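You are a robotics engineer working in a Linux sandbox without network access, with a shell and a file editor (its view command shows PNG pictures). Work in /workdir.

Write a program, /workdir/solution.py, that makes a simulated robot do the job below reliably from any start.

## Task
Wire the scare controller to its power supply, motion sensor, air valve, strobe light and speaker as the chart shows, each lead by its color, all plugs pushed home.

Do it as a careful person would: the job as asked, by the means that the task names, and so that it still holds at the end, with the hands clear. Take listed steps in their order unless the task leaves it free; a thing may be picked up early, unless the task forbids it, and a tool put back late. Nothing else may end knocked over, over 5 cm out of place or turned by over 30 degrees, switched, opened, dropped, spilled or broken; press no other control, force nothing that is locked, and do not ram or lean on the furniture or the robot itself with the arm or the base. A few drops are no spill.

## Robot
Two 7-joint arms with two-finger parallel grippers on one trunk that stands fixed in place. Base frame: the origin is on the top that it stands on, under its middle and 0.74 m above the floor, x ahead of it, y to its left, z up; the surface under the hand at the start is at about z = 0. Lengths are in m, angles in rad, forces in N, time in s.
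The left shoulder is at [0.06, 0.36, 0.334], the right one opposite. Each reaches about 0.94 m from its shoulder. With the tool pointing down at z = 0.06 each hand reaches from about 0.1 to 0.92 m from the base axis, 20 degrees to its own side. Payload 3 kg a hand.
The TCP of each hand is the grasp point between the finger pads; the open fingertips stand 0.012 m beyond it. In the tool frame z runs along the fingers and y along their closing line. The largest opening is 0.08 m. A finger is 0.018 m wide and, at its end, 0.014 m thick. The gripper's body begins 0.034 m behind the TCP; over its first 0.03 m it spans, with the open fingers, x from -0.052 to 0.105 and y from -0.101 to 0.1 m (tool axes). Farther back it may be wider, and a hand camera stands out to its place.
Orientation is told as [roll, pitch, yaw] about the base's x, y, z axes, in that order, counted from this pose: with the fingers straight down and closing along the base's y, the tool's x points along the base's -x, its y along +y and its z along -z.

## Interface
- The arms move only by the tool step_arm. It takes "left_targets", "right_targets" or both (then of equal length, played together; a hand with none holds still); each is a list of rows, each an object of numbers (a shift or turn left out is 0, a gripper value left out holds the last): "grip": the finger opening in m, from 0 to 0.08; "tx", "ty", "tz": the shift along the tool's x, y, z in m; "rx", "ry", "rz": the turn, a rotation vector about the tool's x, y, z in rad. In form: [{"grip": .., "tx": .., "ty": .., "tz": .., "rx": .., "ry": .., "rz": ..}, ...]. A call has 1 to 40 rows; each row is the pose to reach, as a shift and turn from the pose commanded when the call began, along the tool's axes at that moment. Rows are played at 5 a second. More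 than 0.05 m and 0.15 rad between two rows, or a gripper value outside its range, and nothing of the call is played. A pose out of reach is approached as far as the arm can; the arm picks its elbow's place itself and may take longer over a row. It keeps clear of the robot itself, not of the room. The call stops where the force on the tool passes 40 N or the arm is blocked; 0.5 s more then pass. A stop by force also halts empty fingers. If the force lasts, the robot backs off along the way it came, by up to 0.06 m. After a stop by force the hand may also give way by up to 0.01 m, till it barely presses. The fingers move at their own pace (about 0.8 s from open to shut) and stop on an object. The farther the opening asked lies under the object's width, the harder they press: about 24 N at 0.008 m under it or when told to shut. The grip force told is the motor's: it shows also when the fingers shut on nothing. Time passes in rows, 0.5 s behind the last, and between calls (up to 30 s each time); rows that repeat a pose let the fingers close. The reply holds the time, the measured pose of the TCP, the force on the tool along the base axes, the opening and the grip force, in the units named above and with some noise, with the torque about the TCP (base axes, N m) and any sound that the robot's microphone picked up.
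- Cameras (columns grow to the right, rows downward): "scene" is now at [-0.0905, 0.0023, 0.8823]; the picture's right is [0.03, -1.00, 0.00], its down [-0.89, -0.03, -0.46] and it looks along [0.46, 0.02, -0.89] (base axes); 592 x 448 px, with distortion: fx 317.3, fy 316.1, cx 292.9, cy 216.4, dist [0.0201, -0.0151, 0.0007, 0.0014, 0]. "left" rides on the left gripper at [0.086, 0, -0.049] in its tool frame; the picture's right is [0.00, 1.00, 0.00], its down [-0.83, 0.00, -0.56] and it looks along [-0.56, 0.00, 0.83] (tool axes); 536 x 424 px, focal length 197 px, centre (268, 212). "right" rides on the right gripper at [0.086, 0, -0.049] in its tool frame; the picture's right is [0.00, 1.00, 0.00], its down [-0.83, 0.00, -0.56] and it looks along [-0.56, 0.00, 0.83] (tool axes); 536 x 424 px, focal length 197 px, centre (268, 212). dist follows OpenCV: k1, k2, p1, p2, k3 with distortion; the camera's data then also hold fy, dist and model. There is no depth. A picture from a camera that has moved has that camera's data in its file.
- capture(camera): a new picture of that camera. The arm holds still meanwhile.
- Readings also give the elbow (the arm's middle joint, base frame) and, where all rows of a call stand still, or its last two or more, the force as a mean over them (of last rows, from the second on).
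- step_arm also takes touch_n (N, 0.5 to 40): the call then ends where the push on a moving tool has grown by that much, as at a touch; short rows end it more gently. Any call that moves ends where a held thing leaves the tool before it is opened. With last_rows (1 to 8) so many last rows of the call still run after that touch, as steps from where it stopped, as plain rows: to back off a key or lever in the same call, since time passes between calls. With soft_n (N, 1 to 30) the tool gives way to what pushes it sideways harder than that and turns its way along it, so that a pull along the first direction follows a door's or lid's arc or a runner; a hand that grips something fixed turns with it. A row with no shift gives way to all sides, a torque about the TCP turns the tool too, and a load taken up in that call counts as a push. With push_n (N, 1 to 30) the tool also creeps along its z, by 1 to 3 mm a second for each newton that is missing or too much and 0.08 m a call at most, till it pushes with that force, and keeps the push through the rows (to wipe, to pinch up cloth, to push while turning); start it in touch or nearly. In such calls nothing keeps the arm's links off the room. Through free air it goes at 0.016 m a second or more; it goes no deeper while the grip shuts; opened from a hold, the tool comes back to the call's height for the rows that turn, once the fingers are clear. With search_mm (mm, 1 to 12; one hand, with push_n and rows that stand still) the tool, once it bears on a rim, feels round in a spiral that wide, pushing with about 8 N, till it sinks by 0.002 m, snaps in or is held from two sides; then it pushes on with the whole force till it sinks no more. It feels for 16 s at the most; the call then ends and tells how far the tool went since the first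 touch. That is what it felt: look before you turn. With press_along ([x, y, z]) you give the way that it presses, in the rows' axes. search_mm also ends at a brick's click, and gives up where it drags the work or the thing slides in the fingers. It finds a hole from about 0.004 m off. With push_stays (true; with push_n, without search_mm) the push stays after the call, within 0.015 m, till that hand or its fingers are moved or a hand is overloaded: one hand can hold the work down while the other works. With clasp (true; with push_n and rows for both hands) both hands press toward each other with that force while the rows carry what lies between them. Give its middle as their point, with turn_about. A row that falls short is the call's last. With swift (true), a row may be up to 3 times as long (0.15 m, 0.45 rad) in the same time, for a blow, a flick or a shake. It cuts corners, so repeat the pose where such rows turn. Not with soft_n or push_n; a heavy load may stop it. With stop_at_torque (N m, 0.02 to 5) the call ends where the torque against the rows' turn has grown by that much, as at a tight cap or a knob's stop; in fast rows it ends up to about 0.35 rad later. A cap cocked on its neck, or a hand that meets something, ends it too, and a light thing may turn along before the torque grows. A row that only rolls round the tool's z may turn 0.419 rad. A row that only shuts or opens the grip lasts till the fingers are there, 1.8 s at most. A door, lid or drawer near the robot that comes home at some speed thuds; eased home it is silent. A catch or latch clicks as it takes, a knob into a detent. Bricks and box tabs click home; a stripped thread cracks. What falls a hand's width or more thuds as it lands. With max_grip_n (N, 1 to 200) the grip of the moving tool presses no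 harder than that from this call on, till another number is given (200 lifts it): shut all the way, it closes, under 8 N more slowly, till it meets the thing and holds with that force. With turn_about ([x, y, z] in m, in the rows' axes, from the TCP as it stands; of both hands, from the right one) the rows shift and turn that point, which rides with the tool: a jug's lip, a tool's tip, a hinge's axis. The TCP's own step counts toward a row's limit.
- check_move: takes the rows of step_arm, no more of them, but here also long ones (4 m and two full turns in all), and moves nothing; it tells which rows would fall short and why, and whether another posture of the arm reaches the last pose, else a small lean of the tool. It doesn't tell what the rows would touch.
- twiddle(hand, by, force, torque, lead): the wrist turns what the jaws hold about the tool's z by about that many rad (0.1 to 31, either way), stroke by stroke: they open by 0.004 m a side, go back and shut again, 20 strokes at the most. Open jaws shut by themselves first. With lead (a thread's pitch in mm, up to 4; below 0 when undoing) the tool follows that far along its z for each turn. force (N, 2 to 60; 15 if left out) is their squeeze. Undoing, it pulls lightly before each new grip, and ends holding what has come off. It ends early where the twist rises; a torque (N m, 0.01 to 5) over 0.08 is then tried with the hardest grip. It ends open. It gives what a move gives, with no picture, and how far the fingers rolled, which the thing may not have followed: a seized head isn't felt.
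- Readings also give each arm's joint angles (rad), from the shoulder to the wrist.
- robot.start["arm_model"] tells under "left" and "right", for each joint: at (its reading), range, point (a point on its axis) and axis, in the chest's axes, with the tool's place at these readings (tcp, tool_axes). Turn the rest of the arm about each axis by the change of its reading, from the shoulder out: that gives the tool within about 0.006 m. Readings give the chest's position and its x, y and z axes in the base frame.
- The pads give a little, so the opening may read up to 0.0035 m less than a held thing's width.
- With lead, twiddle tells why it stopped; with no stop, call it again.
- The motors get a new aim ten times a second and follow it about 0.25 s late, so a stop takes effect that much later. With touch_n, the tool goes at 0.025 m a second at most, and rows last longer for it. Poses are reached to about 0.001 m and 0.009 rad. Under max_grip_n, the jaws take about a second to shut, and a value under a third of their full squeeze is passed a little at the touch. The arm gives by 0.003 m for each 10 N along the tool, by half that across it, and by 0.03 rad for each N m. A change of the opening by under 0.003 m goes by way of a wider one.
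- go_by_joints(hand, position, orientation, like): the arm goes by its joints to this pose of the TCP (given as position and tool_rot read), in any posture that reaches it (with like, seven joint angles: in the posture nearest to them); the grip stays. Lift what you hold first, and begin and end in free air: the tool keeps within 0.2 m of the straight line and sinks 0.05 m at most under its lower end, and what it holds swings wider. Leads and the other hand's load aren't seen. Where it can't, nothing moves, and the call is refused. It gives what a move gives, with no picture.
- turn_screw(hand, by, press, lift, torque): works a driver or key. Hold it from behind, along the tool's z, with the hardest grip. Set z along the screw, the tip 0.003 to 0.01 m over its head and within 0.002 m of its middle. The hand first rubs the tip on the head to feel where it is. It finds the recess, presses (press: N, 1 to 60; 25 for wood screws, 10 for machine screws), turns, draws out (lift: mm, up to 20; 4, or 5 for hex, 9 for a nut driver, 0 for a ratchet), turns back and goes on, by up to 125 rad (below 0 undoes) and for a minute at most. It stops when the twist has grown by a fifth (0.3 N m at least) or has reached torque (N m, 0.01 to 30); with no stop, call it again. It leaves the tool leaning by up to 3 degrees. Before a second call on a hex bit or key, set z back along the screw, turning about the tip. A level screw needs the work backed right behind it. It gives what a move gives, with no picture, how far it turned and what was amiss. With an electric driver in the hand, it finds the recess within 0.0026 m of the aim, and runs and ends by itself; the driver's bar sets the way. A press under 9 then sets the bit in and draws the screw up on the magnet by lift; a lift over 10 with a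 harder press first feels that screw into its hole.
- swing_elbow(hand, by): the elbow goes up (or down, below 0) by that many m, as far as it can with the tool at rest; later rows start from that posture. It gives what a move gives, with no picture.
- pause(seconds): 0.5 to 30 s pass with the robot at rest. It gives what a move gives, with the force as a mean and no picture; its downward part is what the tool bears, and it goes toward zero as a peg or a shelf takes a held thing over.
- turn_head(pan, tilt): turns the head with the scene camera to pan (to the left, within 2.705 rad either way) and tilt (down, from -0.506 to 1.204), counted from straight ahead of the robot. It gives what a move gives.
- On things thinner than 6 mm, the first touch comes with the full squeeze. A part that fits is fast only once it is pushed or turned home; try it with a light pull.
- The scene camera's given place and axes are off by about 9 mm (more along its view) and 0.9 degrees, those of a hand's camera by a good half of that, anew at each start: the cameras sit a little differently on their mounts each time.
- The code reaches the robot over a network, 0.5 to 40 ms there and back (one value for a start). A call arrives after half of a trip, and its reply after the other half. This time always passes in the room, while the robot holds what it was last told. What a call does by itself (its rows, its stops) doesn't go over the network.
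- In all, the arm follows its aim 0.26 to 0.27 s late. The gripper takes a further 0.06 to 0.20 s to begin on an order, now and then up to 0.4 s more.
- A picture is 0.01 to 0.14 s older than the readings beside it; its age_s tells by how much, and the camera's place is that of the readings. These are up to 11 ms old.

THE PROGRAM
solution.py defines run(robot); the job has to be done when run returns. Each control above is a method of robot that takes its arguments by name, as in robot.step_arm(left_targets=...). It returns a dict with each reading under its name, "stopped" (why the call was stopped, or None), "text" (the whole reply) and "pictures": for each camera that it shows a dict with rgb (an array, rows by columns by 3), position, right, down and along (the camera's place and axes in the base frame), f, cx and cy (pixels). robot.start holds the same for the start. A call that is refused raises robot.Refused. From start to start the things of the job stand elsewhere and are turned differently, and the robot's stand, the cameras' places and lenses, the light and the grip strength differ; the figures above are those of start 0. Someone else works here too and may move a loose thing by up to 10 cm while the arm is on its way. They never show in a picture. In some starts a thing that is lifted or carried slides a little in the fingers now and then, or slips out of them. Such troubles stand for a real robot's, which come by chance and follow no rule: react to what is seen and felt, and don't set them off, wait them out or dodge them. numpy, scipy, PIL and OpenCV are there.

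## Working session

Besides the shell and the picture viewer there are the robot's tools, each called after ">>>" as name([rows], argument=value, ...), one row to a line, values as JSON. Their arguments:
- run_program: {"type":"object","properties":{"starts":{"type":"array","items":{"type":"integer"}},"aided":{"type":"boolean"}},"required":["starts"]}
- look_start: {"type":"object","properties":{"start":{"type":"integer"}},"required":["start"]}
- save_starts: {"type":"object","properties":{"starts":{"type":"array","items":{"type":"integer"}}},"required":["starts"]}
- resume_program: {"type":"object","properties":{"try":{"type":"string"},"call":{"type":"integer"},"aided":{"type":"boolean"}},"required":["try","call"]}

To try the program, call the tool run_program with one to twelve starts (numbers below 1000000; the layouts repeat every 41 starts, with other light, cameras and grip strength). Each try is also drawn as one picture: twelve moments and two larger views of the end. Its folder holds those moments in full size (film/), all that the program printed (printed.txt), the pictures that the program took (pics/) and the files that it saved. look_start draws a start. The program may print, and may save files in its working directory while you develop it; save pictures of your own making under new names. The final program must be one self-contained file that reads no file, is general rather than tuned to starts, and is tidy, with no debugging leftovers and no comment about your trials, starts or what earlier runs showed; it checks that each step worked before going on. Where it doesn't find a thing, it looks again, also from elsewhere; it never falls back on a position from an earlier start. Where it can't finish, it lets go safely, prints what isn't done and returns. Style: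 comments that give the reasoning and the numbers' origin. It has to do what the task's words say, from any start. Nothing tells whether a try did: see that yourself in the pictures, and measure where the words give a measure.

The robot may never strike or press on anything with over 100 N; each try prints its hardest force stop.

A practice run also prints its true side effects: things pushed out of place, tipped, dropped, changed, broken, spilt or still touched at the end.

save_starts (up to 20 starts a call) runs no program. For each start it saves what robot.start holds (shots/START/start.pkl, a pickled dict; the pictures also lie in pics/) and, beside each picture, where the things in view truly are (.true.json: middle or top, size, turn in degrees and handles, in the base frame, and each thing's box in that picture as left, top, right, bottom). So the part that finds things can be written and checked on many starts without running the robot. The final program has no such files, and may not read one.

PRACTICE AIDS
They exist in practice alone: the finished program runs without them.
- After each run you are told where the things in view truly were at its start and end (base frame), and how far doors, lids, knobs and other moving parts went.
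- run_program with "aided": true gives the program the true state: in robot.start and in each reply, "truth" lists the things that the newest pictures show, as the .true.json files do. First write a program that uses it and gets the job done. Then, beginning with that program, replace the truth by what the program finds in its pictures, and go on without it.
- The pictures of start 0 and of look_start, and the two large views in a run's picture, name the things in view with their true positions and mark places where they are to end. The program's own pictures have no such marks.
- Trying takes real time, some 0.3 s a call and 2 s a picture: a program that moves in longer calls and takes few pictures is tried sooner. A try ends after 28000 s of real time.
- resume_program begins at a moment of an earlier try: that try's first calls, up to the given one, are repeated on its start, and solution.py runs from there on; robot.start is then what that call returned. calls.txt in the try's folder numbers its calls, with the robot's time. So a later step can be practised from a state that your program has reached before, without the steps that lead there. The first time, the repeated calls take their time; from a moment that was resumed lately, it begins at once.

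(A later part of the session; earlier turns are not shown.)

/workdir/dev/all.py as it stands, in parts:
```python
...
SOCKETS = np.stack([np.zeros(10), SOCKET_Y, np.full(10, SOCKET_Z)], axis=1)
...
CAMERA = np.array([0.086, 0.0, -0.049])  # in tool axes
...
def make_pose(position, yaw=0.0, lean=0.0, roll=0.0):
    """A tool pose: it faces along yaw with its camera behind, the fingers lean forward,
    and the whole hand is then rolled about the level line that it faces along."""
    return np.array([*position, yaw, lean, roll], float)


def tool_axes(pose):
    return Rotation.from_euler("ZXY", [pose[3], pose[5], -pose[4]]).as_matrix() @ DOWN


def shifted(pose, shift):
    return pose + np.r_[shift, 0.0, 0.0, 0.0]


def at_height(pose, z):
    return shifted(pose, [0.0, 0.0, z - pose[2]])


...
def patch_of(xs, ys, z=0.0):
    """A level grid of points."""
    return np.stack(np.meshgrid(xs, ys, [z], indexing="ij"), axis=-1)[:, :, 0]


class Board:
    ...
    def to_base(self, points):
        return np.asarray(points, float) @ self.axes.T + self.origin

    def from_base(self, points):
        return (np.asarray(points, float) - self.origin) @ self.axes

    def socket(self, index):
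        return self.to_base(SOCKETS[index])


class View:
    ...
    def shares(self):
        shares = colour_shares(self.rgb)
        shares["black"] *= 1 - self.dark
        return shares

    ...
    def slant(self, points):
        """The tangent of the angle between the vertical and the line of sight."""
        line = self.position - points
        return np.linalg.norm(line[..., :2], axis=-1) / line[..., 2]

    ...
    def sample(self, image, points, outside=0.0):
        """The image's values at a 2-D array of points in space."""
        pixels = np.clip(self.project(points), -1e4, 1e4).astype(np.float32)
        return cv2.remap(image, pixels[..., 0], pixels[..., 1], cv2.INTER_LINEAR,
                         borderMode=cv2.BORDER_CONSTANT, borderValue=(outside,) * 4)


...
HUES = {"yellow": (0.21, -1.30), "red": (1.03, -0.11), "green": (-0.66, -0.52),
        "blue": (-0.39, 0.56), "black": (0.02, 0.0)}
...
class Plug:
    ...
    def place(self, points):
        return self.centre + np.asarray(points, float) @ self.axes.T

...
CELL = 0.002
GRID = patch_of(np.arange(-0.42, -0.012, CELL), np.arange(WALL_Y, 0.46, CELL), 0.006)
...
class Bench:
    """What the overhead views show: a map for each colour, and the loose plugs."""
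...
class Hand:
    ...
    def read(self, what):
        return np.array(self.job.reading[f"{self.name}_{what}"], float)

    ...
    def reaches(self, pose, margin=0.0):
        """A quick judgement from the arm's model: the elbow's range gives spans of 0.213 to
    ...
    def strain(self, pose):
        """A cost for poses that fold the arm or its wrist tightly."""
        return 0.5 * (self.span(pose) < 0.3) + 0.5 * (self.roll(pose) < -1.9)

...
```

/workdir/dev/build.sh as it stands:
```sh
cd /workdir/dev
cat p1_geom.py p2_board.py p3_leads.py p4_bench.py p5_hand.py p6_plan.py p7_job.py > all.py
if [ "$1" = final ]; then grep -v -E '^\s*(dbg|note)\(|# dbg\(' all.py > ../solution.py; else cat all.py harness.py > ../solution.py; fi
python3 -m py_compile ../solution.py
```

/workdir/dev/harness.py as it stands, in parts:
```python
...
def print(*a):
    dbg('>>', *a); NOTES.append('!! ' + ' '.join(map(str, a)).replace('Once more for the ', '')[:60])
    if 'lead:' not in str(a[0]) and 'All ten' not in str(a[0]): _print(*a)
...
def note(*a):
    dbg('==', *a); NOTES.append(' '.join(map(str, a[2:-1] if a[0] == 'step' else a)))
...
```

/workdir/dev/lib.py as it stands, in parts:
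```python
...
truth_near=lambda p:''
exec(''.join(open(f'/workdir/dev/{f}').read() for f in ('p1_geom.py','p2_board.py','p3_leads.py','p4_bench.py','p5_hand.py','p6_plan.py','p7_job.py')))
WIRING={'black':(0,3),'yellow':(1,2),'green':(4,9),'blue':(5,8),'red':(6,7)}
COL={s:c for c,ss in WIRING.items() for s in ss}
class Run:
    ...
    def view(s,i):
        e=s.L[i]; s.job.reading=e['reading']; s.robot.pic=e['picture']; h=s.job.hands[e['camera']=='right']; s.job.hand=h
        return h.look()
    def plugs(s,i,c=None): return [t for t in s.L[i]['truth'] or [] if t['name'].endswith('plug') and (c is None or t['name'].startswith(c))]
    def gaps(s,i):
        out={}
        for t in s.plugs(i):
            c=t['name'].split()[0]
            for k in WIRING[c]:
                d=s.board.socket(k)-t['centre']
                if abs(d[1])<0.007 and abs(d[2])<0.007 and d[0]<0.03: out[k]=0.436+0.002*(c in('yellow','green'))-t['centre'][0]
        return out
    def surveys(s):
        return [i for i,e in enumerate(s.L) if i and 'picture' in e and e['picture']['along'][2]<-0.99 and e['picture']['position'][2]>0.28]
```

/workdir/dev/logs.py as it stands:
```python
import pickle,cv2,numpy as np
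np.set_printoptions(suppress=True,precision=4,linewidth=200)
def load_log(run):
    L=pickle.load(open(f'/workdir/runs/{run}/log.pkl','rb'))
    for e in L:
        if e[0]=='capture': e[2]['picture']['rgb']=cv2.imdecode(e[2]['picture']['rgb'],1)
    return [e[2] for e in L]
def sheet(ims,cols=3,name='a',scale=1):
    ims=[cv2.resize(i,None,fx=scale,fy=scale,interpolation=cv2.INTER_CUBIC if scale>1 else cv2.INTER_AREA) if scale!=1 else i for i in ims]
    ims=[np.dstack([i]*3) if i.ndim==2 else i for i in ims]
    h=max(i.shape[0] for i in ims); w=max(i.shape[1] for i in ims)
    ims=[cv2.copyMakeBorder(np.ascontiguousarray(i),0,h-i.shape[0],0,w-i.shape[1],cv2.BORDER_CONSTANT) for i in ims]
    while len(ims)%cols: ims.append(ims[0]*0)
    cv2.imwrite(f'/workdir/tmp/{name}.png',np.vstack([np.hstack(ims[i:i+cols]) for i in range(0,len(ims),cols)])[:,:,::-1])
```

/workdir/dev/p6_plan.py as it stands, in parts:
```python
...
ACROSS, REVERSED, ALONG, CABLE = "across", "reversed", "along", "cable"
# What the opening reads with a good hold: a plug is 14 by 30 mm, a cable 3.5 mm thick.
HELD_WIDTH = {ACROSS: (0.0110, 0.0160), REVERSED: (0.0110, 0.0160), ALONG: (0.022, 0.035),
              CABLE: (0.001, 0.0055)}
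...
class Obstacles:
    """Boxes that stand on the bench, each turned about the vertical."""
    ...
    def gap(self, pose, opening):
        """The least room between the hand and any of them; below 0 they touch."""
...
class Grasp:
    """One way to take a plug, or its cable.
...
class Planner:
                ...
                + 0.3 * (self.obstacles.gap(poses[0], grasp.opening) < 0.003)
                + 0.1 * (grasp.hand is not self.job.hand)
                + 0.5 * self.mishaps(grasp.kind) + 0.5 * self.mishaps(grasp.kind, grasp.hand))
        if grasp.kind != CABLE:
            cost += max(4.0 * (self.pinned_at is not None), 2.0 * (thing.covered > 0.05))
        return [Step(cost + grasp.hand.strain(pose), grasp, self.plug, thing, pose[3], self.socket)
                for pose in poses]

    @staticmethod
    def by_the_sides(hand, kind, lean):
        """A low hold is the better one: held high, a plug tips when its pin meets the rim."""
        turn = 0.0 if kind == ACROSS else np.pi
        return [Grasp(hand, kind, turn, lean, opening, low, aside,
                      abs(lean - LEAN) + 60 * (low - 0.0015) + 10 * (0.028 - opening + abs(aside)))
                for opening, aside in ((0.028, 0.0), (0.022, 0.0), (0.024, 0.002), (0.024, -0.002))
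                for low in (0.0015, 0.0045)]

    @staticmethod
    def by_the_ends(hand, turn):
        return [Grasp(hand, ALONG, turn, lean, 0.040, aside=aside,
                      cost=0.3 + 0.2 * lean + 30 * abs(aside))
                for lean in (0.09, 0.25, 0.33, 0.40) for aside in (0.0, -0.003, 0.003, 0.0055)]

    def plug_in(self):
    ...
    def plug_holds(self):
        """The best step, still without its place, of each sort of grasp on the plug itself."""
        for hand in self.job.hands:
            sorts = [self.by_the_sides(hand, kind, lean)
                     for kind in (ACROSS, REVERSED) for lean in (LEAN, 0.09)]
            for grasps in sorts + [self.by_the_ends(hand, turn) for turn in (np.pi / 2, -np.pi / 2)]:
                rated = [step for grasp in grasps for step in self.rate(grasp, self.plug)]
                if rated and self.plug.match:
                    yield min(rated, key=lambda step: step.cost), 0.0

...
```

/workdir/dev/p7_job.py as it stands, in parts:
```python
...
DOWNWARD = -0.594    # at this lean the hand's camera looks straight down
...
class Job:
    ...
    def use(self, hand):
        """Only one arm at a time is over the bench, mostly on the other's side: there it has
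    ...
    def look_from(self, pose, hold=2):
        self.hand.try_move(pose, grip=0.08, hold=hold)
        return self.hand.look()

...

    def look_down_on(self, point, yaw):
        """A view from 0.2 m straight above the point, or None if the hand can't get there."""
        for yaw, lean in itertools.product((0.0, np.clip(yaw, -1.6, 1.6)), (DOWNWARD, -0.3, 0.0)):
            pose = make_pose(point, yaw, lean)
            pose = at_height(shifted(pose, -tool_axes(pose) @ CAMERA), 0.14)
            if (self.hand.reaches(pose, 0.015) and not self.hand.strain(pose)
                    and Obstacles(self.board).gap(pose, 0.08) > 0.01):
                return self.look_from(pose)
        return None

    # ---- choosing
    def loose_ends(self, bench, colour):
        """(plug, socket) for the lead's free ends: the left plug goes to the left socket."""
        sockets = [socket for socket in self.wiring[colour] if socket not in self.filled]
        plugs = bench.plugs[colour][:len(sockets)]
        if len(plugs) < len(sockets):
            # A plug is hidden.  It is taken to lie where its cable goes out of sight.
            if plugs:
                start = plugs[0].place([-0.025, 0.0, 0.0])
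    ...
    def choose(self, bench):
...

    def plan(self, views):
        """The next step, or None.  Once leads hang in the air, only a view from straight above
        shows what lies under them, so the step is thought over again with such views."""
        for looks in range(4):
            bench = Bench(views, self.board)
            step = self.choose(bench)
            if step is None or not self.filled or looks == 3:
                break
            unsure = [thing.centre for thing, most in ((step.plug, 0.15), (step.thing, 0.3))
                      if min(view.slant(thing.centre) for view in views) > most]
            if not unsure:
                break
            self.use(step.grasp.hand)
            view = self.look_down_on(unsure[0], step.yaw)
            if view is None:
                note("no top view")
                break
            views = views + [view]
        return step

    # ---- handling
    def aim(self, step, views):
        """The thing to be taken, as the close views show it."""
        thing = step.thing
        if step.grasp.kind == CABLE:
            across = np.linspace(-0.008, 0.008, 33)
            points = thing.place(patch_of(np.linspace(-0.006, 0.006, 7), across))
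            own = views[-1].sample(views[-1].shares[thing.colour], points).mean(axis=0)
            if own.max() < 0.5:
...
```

```bash
cd /workdir/dev; cat > show.py <<'E'
from lib import *
def topview(b,x0=0,x1=160,S=2):
    pts=b.board.to_base(GRID)
    fine=cv2.resize(pts,None,fx=S,fy=S,interpolation=cv2.INTER_LINEAR)
    ch=cv2.resize(b.choice.astype(np.uint8),None,fx=S,fy=S,interpolation=cv2.INTER_NEAREST)
    im=np.choose(ch[...,None],[v.sample(v.rgb,fine) for v in b.views])
    im=np.clip(im*(150/np.median(im)),0,255).astype(np.uint8)
    im[cv2.resize((~b.seen).astype(np.uint8),None,fx=S,fy=S,interpolation=cv2.INTER_NEAREST)>0]//=2
    def px(p):
        q=(b.board.from_base(p)-GRID[0,0])/CELL; return (int((q[1]+.5)*S),int((q[0]+.5)*S))
    for c,ps in b.plugs.items():
        for p in ps:
            cv2.arrowedLine(im,px(p.centre),px(p.place([0.03,0,0])),(255,0,255),1)
    return im,px
def crop(im,S=2): return np.ascontiguousarray(im[::-1,::-1][:165*S,40*S:500*S])
E
cat > t26.py <<'E'
from show import *
ims=[]
for r,i in ((0,83),(5,73),(16,83),(20,37),(0,30),(0,49),(20,85),(16,106)):
    R=Run(f'012_start{r}'); job=R.job; j=i+1
    G={**R.gaps(i),**R.gaps(j)}; job.filled=set(G)
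    b=Bench([R.view(i),R.view(j)],job.board); im,px=topview(b); ims.append(crop(im))
sheet(ims,2)
E
python3 t26.py; grep -h -B3 -E "^(5 73|0 83|20 85) " ../tmp/o?.txt | cut -c1-200
```

```text
MISSED 0 83 black plug [0.326, 0.085, 0.029]
    option black 3 [0.3167 0.0843 0.007 ] 143 m0.67 c0.29 pinned 0.04700000000000006 None
    option blue 8 [ 0.3961 -0.1795  0.007 ] -41 m0.83 c0.00 pinned None None
0 83 t 0.5 None
--
5 67 t 0.0 ('black', 3, 'across', 'left', True)
    option yellow 1 [0.432  0.3886 0.0067] 91 m0.83 c0.00 pinned None None
    option yellow 2 [ 0.4329 -0.0835  0.007 ] -90 m0.76 c0.00 pinned None None
5 73 t 0.6 None
--
    option red 6 [0.2715 0.1581 0.007 ] 118 m0.84 c0.04 pinned -0.015999999999999993 (3.27, 'cable', 'right', array([0.2541, 0.0353, 0.012 , 1.4298, 0.    , 0.    ]))
20 80 t 0.3 ('red', 6, 'cable', 'right', False)
    option black 3 [0.3855 0.0973 0.0069] -27 m0.85 c0.00 pinned 0.029000000000000047 (2.43, 'cable', 'right', array([ 0.2158,  0.1718,  0.012 , -0.4137,  0.    ,  0.    ]))
20 85 t 0.3 ('black', 3, 'cable', 'right', False)
```

View /workdir/tmp/a.png

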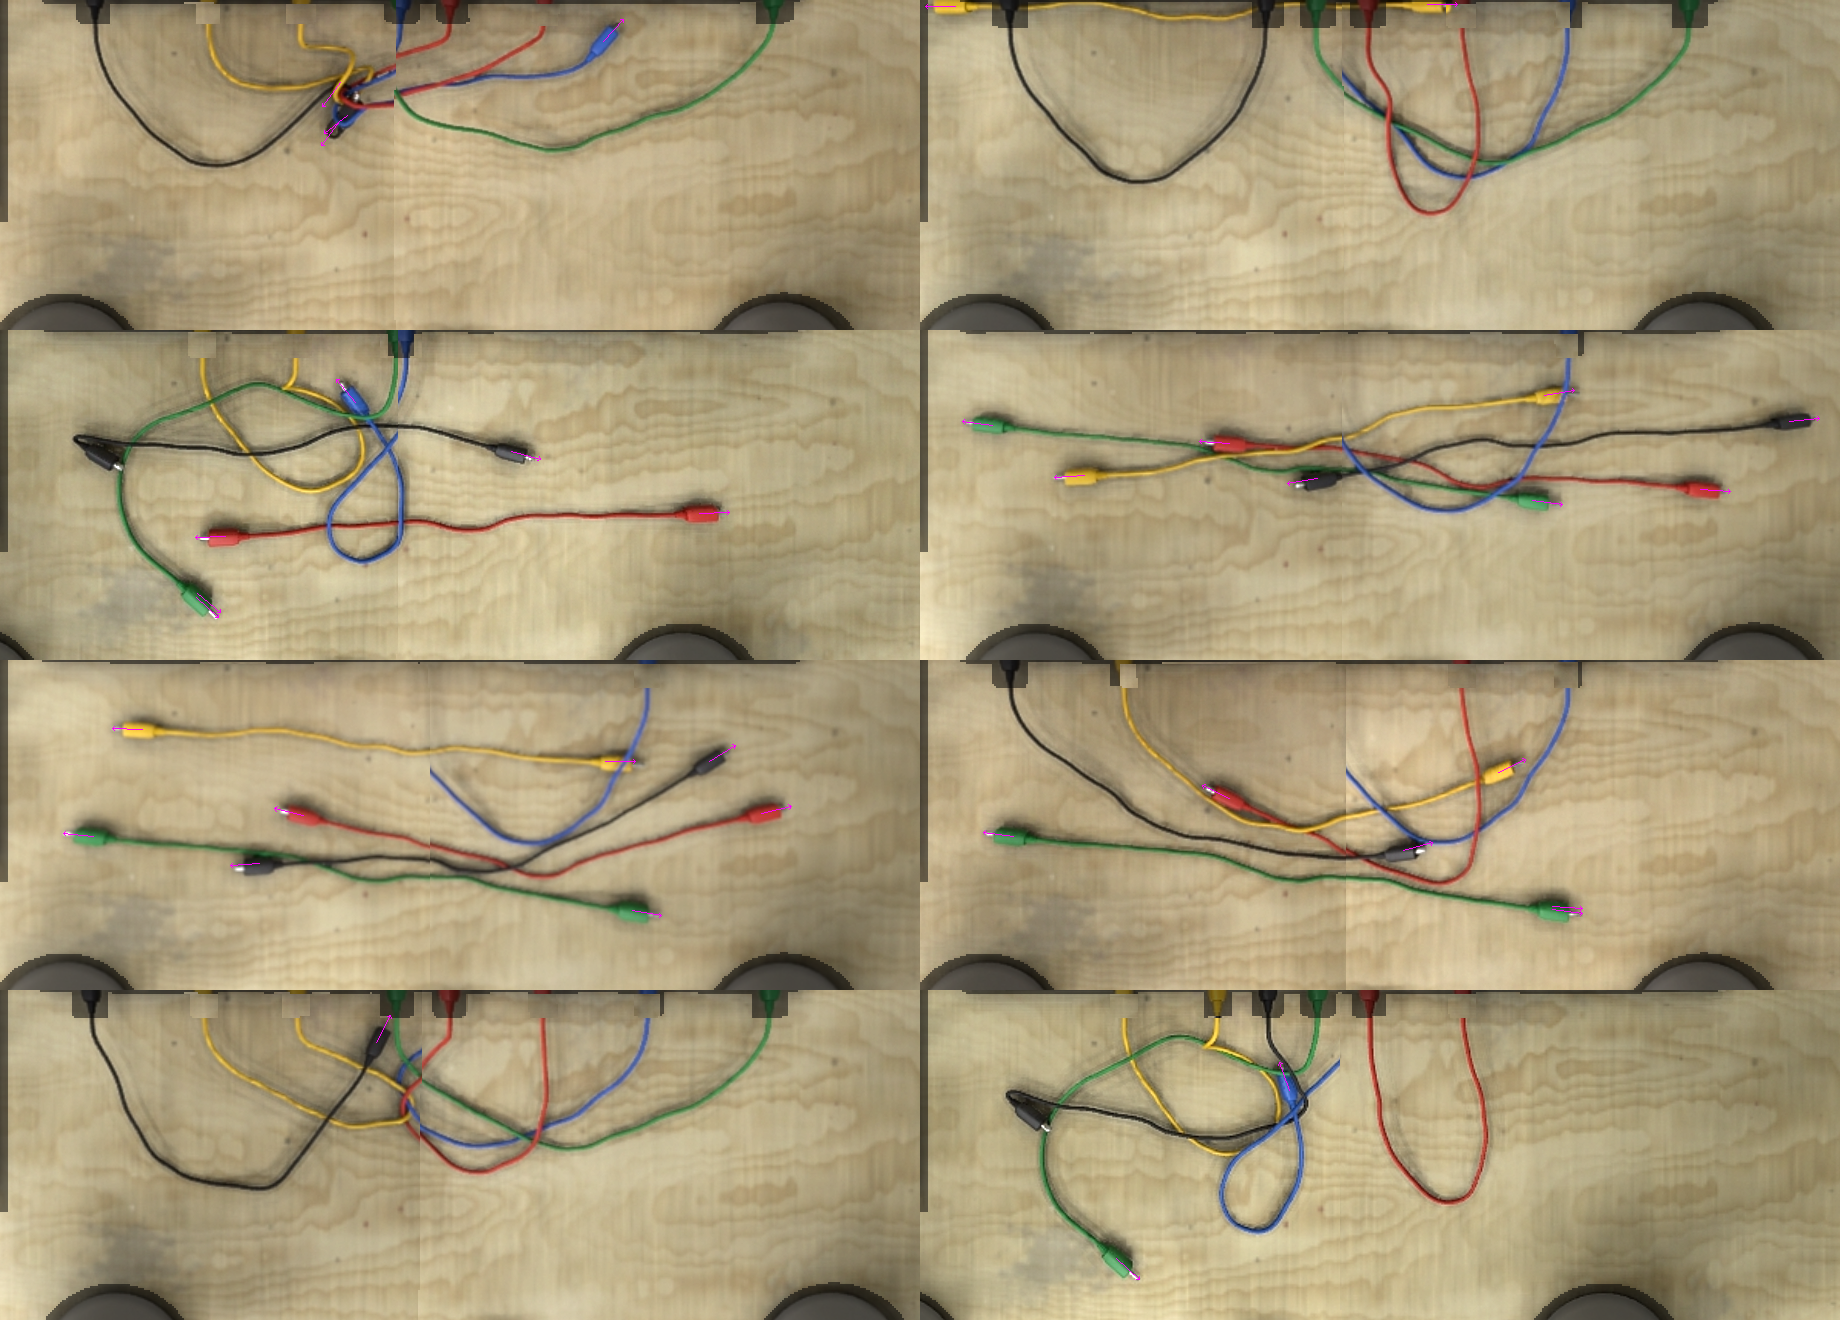

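```bash
cd /workdir/dev; python3 - <<'E'
def sub(path,old,new):
    s=open(path).read(); assert s.count(old)==1,(path,old,s.count(old)); open(path,'w').write(s.replace(old,new))
P='p6_plan.py'
sub(P,'''    @staticmethod
    def by_the_ends(hand, turn):
        return [Grasp(hand, ALONG, turn, lean, 0.040, aside=aside,
                      cost=0.3 + 0.2 * lean + 30 * abs(aside))
                for lean in (0.09, 0.25, 0.33, 0.40) for aside in (0.0, -0.003, 0.003, 0.0055)]
''','''    @staticmethod
    def by_the_ends(hand, turn):
        """Askew, the pads hold two opposite corners; the plug may turn as they close."""
        askew = min(abs(np.cos(turn)), 0.5)
        return [Grasp(hand, ALONG, turn, lean, 0.040, aside=aside,
                      cost=0.3 + askew + 0.2 * lean + 30 * abs(aside))
                for lean in (0.09, 0.25, 0.33, 0.40) for aside in (0.0, -0.003, 0.003, 0.0055)]
''')
sub(P,'''            for grasps in sorts + [self.by_the_ends(hand, turn) for turn in (np.pi / 2, -np.pi / 2)]:
''','''            facing = self.board.yaw - self.plug.yaw
            turns = [facing, *(eighths * np.pi / 4 for eighths in (-3, -2, -1, 1, 2, 3))]
            for grasps in sorts + [self.by_the_ends(hand, turn) for turn in turns]:
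''')
sub(P,"ALONG: (0.022, 0.035)","ALONG: (0.0110, 0.0350)")
P='p7_job.py'
s=open(P).read()
a=s.index('    def look_down_on'); b=s.index('    # ---- choosing')
s=s[:a]+'''    def look_down_on(self, point, first):
        """A view from some 0.2 m straight above the point, by the first hand if it gets there;
        None if neither does."""
        hands = sorted(self.hands, key=lambda hand: hand is not first)
        for hand, turn, lean in itertools.product(hands, (0.0, 0.8, 1.6), (DOWNWARD, -0.3, 0.0)):
            pose = make_pose(point, -hand.side * turn, lean)
            pose = at_height(shifted(pose, -tool_axes(pose) @ CAMERA), 0.14)
            if (hand.reaches(pose, 0.015) and not hand.strain(pose)
                    and Obstacles(self.board).gap(pose, 0.08) > 0.01):
                self.use(hand)
                return self.look_from(pose)
        return None

'''+s[b:]
a=s.index('    def plan(self'); b=s.index('    # ---- handling')
s=s[:a]+'''    def plan(self, views):
        """The next step, or None.  Once leads hang in the air, only a view from straight above
        shows what lies under them, so the choice is thought over again with such views."""
        for looks in range(4):
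            bench = Bench(views, self.board)
            step = self.choose(bench)
            if step:
                things = [(step.plug, 0.15), (step.thing, 0.3)] if self.filled else []
            else:
                things = [(plug, 0.15) for colour in HUES for plug, _ in self.loose_ends(bench, colour)]
            unsure = [thing.centre for thing, most in things
                      if min(view.slant(thing.centre) for view in views) > most]
            if not unsure or looks == 3:
                break
            view = self.look_down_on(unsure[0], step.grasp.hand if step else self.hand)
            if view is None:
                note("no top view")
                break
            views = views + [view]
        return step

'''+s[b:]
open(P,'w').write(s)
E
bash build.sh; cat > t27.py <<'E'
from lib import *
res=collections.defaultdict(list)
for r in (0,3,5,16,20,24):
    R=Run(f'012_start{r}'); S=R.surveys(); job=R.job
    for i,j in list(zip(S[::2],S[1::2])):
        G={**R.gaps(i),**R.gaps(j)}; job.filled=set(G)
        V=[R.view(i),R.view(j)]
        for k in range(10):
            view=min(V,key=lambda v:v.slant(job.board.socket(k)))
            out=[]
            for x0,x1,z in ((-0.029,-0.023,0.003),(-0.033,-0.026,0.002),(-0.037,-0.028,0.001)):
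                rear=patch_of(np.linspace(x0,x1,4),np.linspace(-0.003,0.003,4),z)
                out.append(view.sample(view.shares[COL[k]],job.board.to_base(SOCKETS[k]+rear)).mean())
            res[COL[k],k in G].append(out)
for k in sorted(res):
    a=np.array(res[k]); print(k,len(a),np.percentile(a,[0,5,50] if k[1] else [50,95,100],axis=0).round(2).T.tolist())
E
python3 t27.py
```

```text
('black', False) 183 [[0.0, 0.07, 0.22], [0.0, 0.0, 0.12], [0.0, 0.0, 0.07]]
('black', True) 53 [[0.02, 0.31, 0.79], [0.43, 0.68, 0.9], [0.65, 0.8, 0.89]]
('blue', False) 85 [[0.0, 0.0, 0.02], [0.0, 0.22, 0.4], [0.0, 0.27, 0.39]]
('blue', True) 151 [[0.98, 1.0, 1.0], [0.89, 0.95, 0.98], [0.75, 0.85, 0.95]]
('green', False) 140 [[0.0, 0.0, 0.0], [0.0, 0.0, 0.0], [0.0, 0.0, 0.0]]
('green', True) 96 [[0.99, 0.99, 1.0], [0.92, 0.94, 0.96], [0.88, 0.89, 0.94]]
('red', False) 147 [[0.0, 0.0, 0.0], [0.0, 0.0, 0.08], [0.0, 0.0, 0.26]]
('red', True) 89 [[0.99, 1.0, 1.0], [0.96, 0.96, 0.98], [0.85, 0.87, 0.92]]
('yellow', False) 89 [[0.0, 0.44, 0.49], [0.0, 0.37, 0.42], [0.0, 0.28, 0.35]]
('yellow', True) 147 [[0.98, 0.98, 1.0], [0.91, 0.95, 0.98], [0.76, 0.88, 0.93]]
```

```bash
cd /workdir/dev; ls -la; cat build.sh; wc -l p*.py harness.py; ls ../runs | tail -30
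```

```text
total 324
drwxr-xr-x 3 agent agent  4096 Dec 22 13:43 .
drwxr-xr-x 9 agent agent  4096 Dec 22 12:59 ..
-rw-r--r-- 1 agent agent 79019 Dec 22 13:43 all.py
-rw-r--r-- 1 agent agent   282 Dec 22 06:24 build.sh
-rw-r--r-- 1 agent agent  3463 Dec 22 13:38 harness.py
-rw-r--r-- 1 agent agent  1982 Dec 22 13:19 lib.py
-rw-r--r-- 1 agent agent   900 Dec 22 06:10 logs.py
drwxr-xr-x 2 agent agent  4096 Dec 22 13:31 old4
-rw-r--r-- 1 agent agent  6996 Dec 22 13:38 p1_geom.py
-rw-r--r-- 1 agent agent  5206 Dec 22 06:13 p2_board.py
-rw-r--r-- 1 agent agent  9998 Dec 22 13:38 p3_leads.py
-rw-r--r-- 1 agent agent  7544 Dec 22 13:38 p4_bench.py
-rw-r--r-- 1 agent agent  6724 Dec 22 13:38 p5_hand.py
-rw-r--r-- 1 agent agent 18497 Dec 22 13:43 p6_plan.py
-rw-r--r-- 1 agent agent 24054 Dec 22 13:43 p7_job.py
-rw-r--r-- 1 agent agent  1660 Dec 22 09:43 seat.py
-rw-r--r-- 1 agent agent   817 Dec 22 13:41 show.py
-rw-r--r-- 1 agent agent   753 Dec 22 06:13 t1.py
-rw-r--r-- 1 agent agent   342 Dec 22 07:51 t10.py
-rw-r--r-- 1 agent agent   920 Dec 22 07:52 t11.py
-rw-r--r-- 1 agent agent  1949 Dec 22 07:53 t12.py
-rw-r--r-- 1 agent agent  2001 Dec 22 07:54 t13.py
-rw-r--r-- 1 agent agent  1444 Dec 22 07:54 t14.py
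-rw-r--r-- 1 agent agent   661 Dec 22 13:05 t15.py
-rw-r--r-- 1 agent agent  1313 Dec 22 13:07 t16.py
-rw-r--r-- 1 agent agent  1024 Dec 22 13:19 t17.py
-rw-r--r-- 1 agent agent   799 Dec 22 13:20 t18.py
-rw-r--r-- 1 agent agent   390 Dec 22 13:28 t19.py
-rw-r--r-- 1 agent agent   978 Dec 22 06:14 t2.py
-rw-r--r-- 1 agent agent  1455 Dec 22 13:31 t20.py
-rw-r--r-- 1 agent agent   130 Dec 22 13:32 t21.py
-rw-r--r-- 1 agent agent  1831 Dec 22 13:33 t22.py
-rw-r--r-- 1 agent agent  1038 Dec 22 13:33 t23.py
-rw-r--r-- 1 agent agent  1998 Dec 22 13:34 t24.py
-rw-r--r-- 1 agent agent  1544 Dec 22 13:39 t25.py
-rw-r--r-- 1 agent agent   295 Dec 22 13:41 t26.py
-rw-r--r-- 1 agent agent   838 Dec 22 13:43 t27.py
-rw-r--r-- 1 agent agent   575 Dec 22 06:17 t3.py
-rw-r--r-- 1 agent agent  1334 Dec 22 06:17 t4.py
-rw-r--r-- 1 agent agent   897 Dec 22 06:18 t5.py
-rw-r--r-- 1 agent agent  1471 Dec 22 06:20 t6.py
-rw-r--r-- 1 agent agent   978 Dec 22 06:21 t7.py
-rw-r--r-- 1 agent agent   683 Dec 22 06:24 t8.py
-rw-r--r-- 1 agent agent   605 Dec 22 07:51 t9.py
-rw-r--r-- 1 agent agent  1284 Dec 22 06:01 t_board.py
-rw-r--r-- 1 agent agent  2006 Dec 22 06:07 x_collect.py
-rw-r--r-- 1 agent agent  1559 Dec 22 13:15 x_reach.py
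cd /workdir/dev
cat p1_geom.py p2_board.py p3_leads.py p4_bench.py p5_hand.py p6_plan.py p7_job.py > all.py
if [ "$1" = final ]; then grep -v -E '^\s*(dbg|note)\(|# dbg\(' all.py > ../solution.py; else cat all.py harness.py > ../solution.py; fi
python3 -m py_compile ../solution.py
  167 p1_geom.py
   99 p2_board.py
  190 p3_leads.py
  134 p4_bench.py
  152 p5_hand.py
  342 p6_plan.py
  471 p7_job.py
   64 harness.py
 1619 total
004_start0
005_start0
006_start0
007_start14
008_start14
009_start16
009_start20
009_start24
009_start3
010_start0
011_start0
011_start20
011_start5
012_start0
012_start16
012_start20
012_start24
012_start3
012_start5
013_start16
014_start18
015_start18
```

```bash
cd /workdir/dev; cat p1_geom.py p4_bench.py
```

```text
"""Wire the scare controller as its chart shows.

The hand cameras measure the board, read the chart and map the leads by colour.  Then, again
and again: look at the bench, choose one step and carry it out.  A step takes a plug to its
socket, or first lays it where it can be taken well.  Nothing is assumed to have stayed where it
was, so a failed step only leads to another look.  At the end every plug is pressed home.
"""
import collections
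import dataclasses
import functools
import itertools

import cv2
import numpy as np
from scipy import ndimage, sparse
from scipy.optimize import least_squares, minimize
from scipy.sparse.csgraph import dijkstra
from scipy.spatial.transform import Rotation

# ---------------------------------------------------------------- the job's things
# Board frame: origin on the bench under the controller's middle socket, x into the
# devices' front faces, y to the left, z up.  Sizes were measured in hand-camera
# pictures and by touch; where the board stands is found anew in every run.
SOCKET_Y = np.array([0.270, 0.170, 0.088, 0.044, 0.0, -0.044, -0.088, -0.170, -0.263, -0.370])
SOCKET_Z = 0.042
SOCKETS = np.stack([np.zeros(10), SOCKET_Y, np.full(10, SOCKET_Z)], axis=1)
CONTROLLER = ((0.0, 0.090), (-0.113, 0.113), (0.014, 0.078))
PLATE = ((-0.013, 0.110), (-0.416, 0.333), (0.0, 0.014))
DEVICES = ((0.0, 0.100), (-0.410, 0.320), (0.0, 0.078))
WALL_Y = -0.600
FIXTURES = [PLATE, DEVICES,
            ((0.010, 0.050), (0.150, 0.190), (0.0, 0.098)),          # the sensor's dome
            ((0.028, 0.070), (-0.192, -0.148), (0.0, 0.112)),        # the valve's fittings
            ((-0.228, 0.100), (0.381, 0.700), (0.0, 0.020)),         # the stand of other parts
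            ((-0.228, 0.100), (0.395, 0.700), (0.0, 0.100)),         # and what is on it
            ((-0.600, 0.400), (-0.900, WALL_Y), (0.0, 2.0))]         # the wall on the right
SEATED_PLUG = ((-0.042, 0.0), (-0.0095, 0.0095), (-0.009, 0.009))    # about its socket
CABLE_LENGTH = {"yellow": 0.43, "red": 0.43, "green": 0.50, "blue": 0.43, "black": 0.43}

HANDS = ("left", "right")
DOWN = np.diag([-1.0, 1.0, -1.0])        # the tool's axes at zero roll, pitch and yaw
CAMERA = np.array([0.086, 0.0, -0.049])  # in tool axes


def shoulder(side):
    return np.array([0.06, 0.36 * side, 0.334])


def turn_z(angle):
    c, s = np.cos(angle), np.sin(angle)
    return np.array([[c, -s, 0.0], [s, c, 0.0], [0.0, 0.0, 1.0]])


def make_pose(position, yaw=0.0, lean=0.0, roll=0.0):
    """A tool pose: it faces along yaw with its camera behind, the fingers lean forward,
    and the whole hand is then rolled about the level line that it faces along."""
    return np.array([*position, yaw, lean, roll], float)


def tool_axes(pose):
    return Rotation.from_euler("ZXY", [pose[3], pose[5], -pose[4]]).as_matrix() @ DOWN


def shifted(pose, shift):
    return pose + np.r_[shift, 0.0, 0.0, 0.0]


def at_height(pose, z):
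    return shifted(pose, [0.0, 0.0, z - pose[2]])


def heading(angle):
    return np.array([np.cos(angle), np.sin(angle), 0.0])


def wrap(angle):
    return (angle + np.pi) % (2 * np.pi) - np.pi


def box_corners(box):
    return np.array([[x, y, z] for x in box[0] for y in box[1] for z in box[2]])


def patch_of(xs, ys, z=0.0):
    """A level grid of points."""
    return np.stack(np.meshgrid(xs, ys, [z], indexing="ij"), axis=-1)[:, :, 0]


class Board:
    """The place of the device board in the base frame."""

    def __init__(self, x, y, yaw):
        self.origin = np.array([x, y, 0.0])
        self.yaw = yaw
        self.axes = turn_z(yaw)

    def to_base(self, points):
        return np.asarray(points, float) @ self.axes.T + self.origin

    def from_base(self, points):
        return (np.asarray(points, float) - self.origin) @ self.axes

    def socket(self, index):
        return self.to_base(SOCKETS[index])


class View:
    """One picture with its camera; mount is a correction (shift, turn) in camera axes."""

    def __init__(self, picture, mount=np.zeros(6)):
        self.picture = picture
        self.rgb = picture["rgb"]
        axes = np.stack([picture[k] for k in ("right", "down", "along")], axis=1)
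        self.position = picture["position"] + axes @ mount[:3]
        self.axes = axes @ Rotation.from_rotvec(mount[3:]).as_matrix()
        self.focal = np.array([picture["f"], picture.get("fy", picture["f"])])
        self.centre = np.array([picture["cx"], picture["cy"]]) - 0.5
        self.dist = picture.get("dist")
        self.dark = np.zeros(self.rgb.shape[:2], np.uint8)   # where black can't be told
        self.blind = np.zeros_like(self.dark)                # where no loose lead can

    def shares(self):
        shares = colour_shares(self.rgb)
        shares["black"] *= 1 - self.dark
        return shares

    def mark(self, mask, corners):
        """Draw a convex thing into one of the masks."""
        pairs = np.array(list(itertools.combinations(corners, 2)))
        points = np.linspace(pairs[:, 0], pairs[:, 1], 30).reshape(-1, 3)
        points = points[(points - self.position) @ self.axes[:, 2] > 0.02]
        if len(points):
            cv2.fillConvexPoly(mask, cv2.convexHull(np.int32(self.project(points).round())), 1)

    def trusted(self, pixels, colour):
        at = pixels[:, 1], pixels[:, 0]
        return (1.0 - self.blind[at]) * (1.0 - self.dark[at] * (colour == "black"))

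    def slant(self, points):
        """The tangent of the angle between the vertical and the line of sight."""
        line = self.position - points
        return np.linalg.norm(line[..., :2], axis=-1) / line[..., 2]

    def project(self, points):
        local = (np.asarray(points, float) - self.position) @ self.axes
        flat = local[..., :2] / np.maximum(local[..., 2:], 1e-3)
        if self.dist is not None:
            k1, k2, p1, p2, k3 = self.dist
            x, y = flat[..., 0], flat[..., 1]
            r2 = np.minimum(x * x + y * y, 2.0)
            gain = 1 + r2 * (k1 + r2 * (k2 + r2 * k3))
            flat = np.stack([x * gain + 2 * p1 * x * y + p2 * (r2 + 2 * x * x),
                             y * gain + p1 * (r2 + 2 * y * y) + 2 * p2 * x * y], axis=-1)
        return flat * self.focal + self.centre

    def on_level(self, pixels, z):
        """Where the rays through these pixels meet the height z (distortion left out)."""
        flat = (np.asarray(pixels, float) - self.centre) / self.focal
        rays = np.concatenate([flat, np.ones_like(flat[..., :1])], axis=-1) @ self.axes.T
        return self.position + rays * (z - self.position[2]) / np.minimum(rays[..., 2:], -1e-3)

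    def sample(self, image, points, outside=0.0):
        """The image's values at a 2-D array of points in space."""
        pixels = np.clip(self.project(points), -1e4, 1e4).astype(np.float32)
        return cv2.remap(image, pixels[..., 0], pixels[..., 1], cv2.INTER_LINEAR,
                         borderMode=cv2.BORDER_CONSTANT, borderValue=(outside,) * 4)


# ---------------------------------------------------------------- the bench from above
CELL = 0.002
GRID = patch_of(np.arange(-0.42, -0.012, CELL), np.arange(WALL_Y, 0.46, CELL), 0.006)
LYING = (0.004, 0.004, 0.001, 0.0, 0.03, 0.3)    # spread of a lying plug about a first guess


def lengths_along(line):
    return np.r_[0.0, np.cumsum(np.linalg.norm(np.diff(line, axis=0), axis=1))]


def shows_seated(views, board, socket, colour):
    """Whether a plug's rear end shows in front of this socket.  The rest of it is seen against
    the device, whose glossy face takes on any colour."""
    rear = patch_of(np.linspace(-0.029, -0.023, 4), np.linspace(-0.003, 0.003, 4), 0.003)
    view = min(views, key=lambda view: view.slant(board.socket(socket)))
    return view.sample(view.shares[colour], board.to_base(SOCKETS[socket] + rear)).mean() > 0.45


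class Bench:
    """What the overhead views show: a map for each colour, and the loose plugs."""

    def __init__(self, views, board):
        self.views, self.board = views, board
        points = board.to_base(GRID)
        # Each cell is taken from the view that looks at it most steeply: the leads that are
        # plugged in arch through the air, and from aside they seem to lie elsewhere.
        slants = [view.slant(points)
                  + 9 * (view.sample(1.0 - np.float32(view.dark | view.blind), points) < 1)
                  for view in views]
        self.choice = np.argmin(slants, axis=0)
        self.seen = np.min(slants, axis=0) < 9
        self.seen &= ~((GRID[..., 1] > 0.372) & (GRID[..., 0] > -0.235))     # the stand
        self.seen &= np.linalg.norm(points[..., :2], axis=2) > 0.09          # the mast
        for side in (1, -1):
            self.seen &= np.linalg.norm(points[..., :2] - shoulder(side)[:2], axis=2) > 0.085
        self.maps = {colour: self.seen * np.choose(self.choice, [
            view.sample(view.shares[colour], points) for view in views]) for colour in HUES}
        self.plugs = {colour: self.find_plugs(colour) for colour in HUES}

    def cell(self, points):
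        index = np.round((self.board.from_base(points) - GRID[0, 0]) / CELL).astype(int)
        return tuple(np.clip(index[..., k], 0, GRID.shape[k] - 1) for k in (0, 1))

    def view_of(self, point):
        return self.views[self.choice[self.cell(point)]]

    def find_plugs(self, colour):
        """The two best plug-shaped patches of this colour."""
        own = self.maps[colour].astype(np.float32)
        others = np.max([m for c, m in self.maps.items() if c != colour], axis=0)
        filled = np.maximum(own, 0.5 * others).astype(np.float32)    # a lead may lie over it
        x, y = np.mgrid[-9:10, -9:10] * CELL
        angles = np.arange(0, np.pi, np.pi / 12)
        scores = []
        for angle in angles:
            along, across = (x * np.cos(a) + y * np.sin(a) for a in (angle, angle + np.pi / 2))
            body = np.float32((abs(along) < 0.0125) & (abs(across) < 0.0055))
            scores.append(np.minimum(cv2.filter2D(filled, -1, body / body.sum()),
                                     cv2.filter2D(own, -1, 1.3 * body / body.sum())))
        score = np.max(scores, axis=0)
        plugs = []
        for _ in range(7):
            at = np.unravel_index(score.argmax(), score.shape)
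            if score[at] < 0.6:
                break
            centre = self.board.to_base([*GRID[at][:2], PLUG_HALF_WIDTH])
            yaw = self.board.yaw + angles[np.argmax([s[at] for s in scores])]
            # The sleeve and the cable behind it tell the plug's rear from its front.
            both = [fit_plug([self.view_of(centre)], Plug(colour, centre, turn_z(way)), LYING)
                    for way in (yaw, yaw + np.pi)]
            plug = max(both, key=lambda p: p.match + 0.4 * self.tail(p))
            if plug.match > 0.6:
                plugs.append(plug)
            for spot in (centre, *plug.place([[0.008, 0, 0], [-0.008, 0, 0], [-0.022, 0, 0]])):
                distance = np.linalg.norm((GRID - self.board.from_base(spot))[..., :2], axis=2)
                score[distance < 0.011] = 0
        plugs.sort(key=lambda p: -p.match)
        return [plug for i, plug in enumerate(plugs) if all(
            np.linalg.norm(plug.centre - better.centre) > 0.013 for better in plugs[:i])][:2]

    def tail(self, plug):
        """How much of its cable (0 to 1) shows behind the plug, beyond the length of a pin."""
        fan = [[[-0.022, 0.0, 0.0] - radius * heading(angle) for angle in np.linspace(-0.8, 0.8, 25)]
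               for radius in np.arange(0.008, 0.036, 0.002)]
        return self.cables(plug.place(fan), [plug.colour]).max(axis=1).mean()

    def cables(self, points, colours):
        """How much (0 to 1) of a lead with one of these colours lies at each of the points."""
        at = self.cell(points)
        shares = [self.maps[colour][at] for colour in colours]
        return ramp(np.max(shares + [np.zeros(at[0].shape)], axis=0), 0.1, 0.4)

    def crossings(self, plug, course, colours):
        """How far behind the plug's middle leads of these colours pass over it or its cable."""
        line = np.vstack([plug.place([[0.023, 0.0, 0.0], [-0.023, 0.0, 0.0]]), course[2:]])
        behind = np.arange(-0.023, 0.048, 0.001)
        line = np.stack([np.interp(behind + 0.023, lengths_along(line), v) for v in line.T], axis=1)
        aside = np.cross(np.gradient(line, axis=0) / 0.001, [0.0, 0.0, 1.0])
        strip = line[:, None] + aside[:, None] * np.c_[[-0.005, -0.0015, 0.0, 0.0015, 0.005]]
        view = self.view_of(plug.centre)
        hidden = view.sample(view.shares[plug.colour], strip)[:, 1:4].max(axis=1) < 0.4
        over = np.zeros(len(line), bool)
        for colour in colours:
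            other = view.sample(view.shares[colour], strip) > 0.4
            nearby = ndimage.maximum_filter1d(other, 21, axis=0)     # it goes on at both sides
            over |= hidden & other[:, 2] & nearby[:, 0] & nearby[:, 4]
        return behind[over]

    def trace(self, colour, start, end=None):
        """The cable's course from start to end; without an end, as far as it shows."""
        own = self.maps[colour]
        others = np.max([m for c, m in self.maps.items() if c != colour], axis=0)
        # The cheapest way follows the colour, ducks under other leads and avoids bare bench.
        cost = np.minimum(1 + 24 * ramp(own, 0.3, 0.05), 5 + 20 * ramp(others, 0.3, 0.05))
        cost[~self.seen] = 8
        index = np.arange(cost.size).reshape(cost.shape)
        pairs = [(index[:-1], index[1:], 1.0), (index[:, :-1], index[:, 1:], 1.0),
                 (index[:-1, :-1], index[1:, 1:], 1.41), (index[:-1, 1:], index[1:, :-1], 1.41)]
        first, second = (np.concatenate([pair[k].ravel() for pair in pairs]) for k in (0, 1))
        length = np.concatenate([np.full(pair[0].size, pair[2]) for pair in pairs])
        graph = sparse.csr_matrix((length * (cost.flat[first] + cost.flat[second]) / 2,
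                                   (first, second)), shape=(cost.size, cost.size))
        effort, before = dijkstra(graph, False, index[self.cell(start)], return_predecessors=True)
        if end is None:
            node = np.argmax(effort * (own.ravel() > 0.3) * (effort < 0.9 / CELL))
        else:
            node = index[self.cell(end)]
        course = []
        while node >= 0:
            course.append(GRID.reshape(-1, 3)[node])
            node = before[node]
        return self.board.to_base(ndimage.uniform_filter1d(course[::-1], 5, axis=0, mode="nearest"))
```

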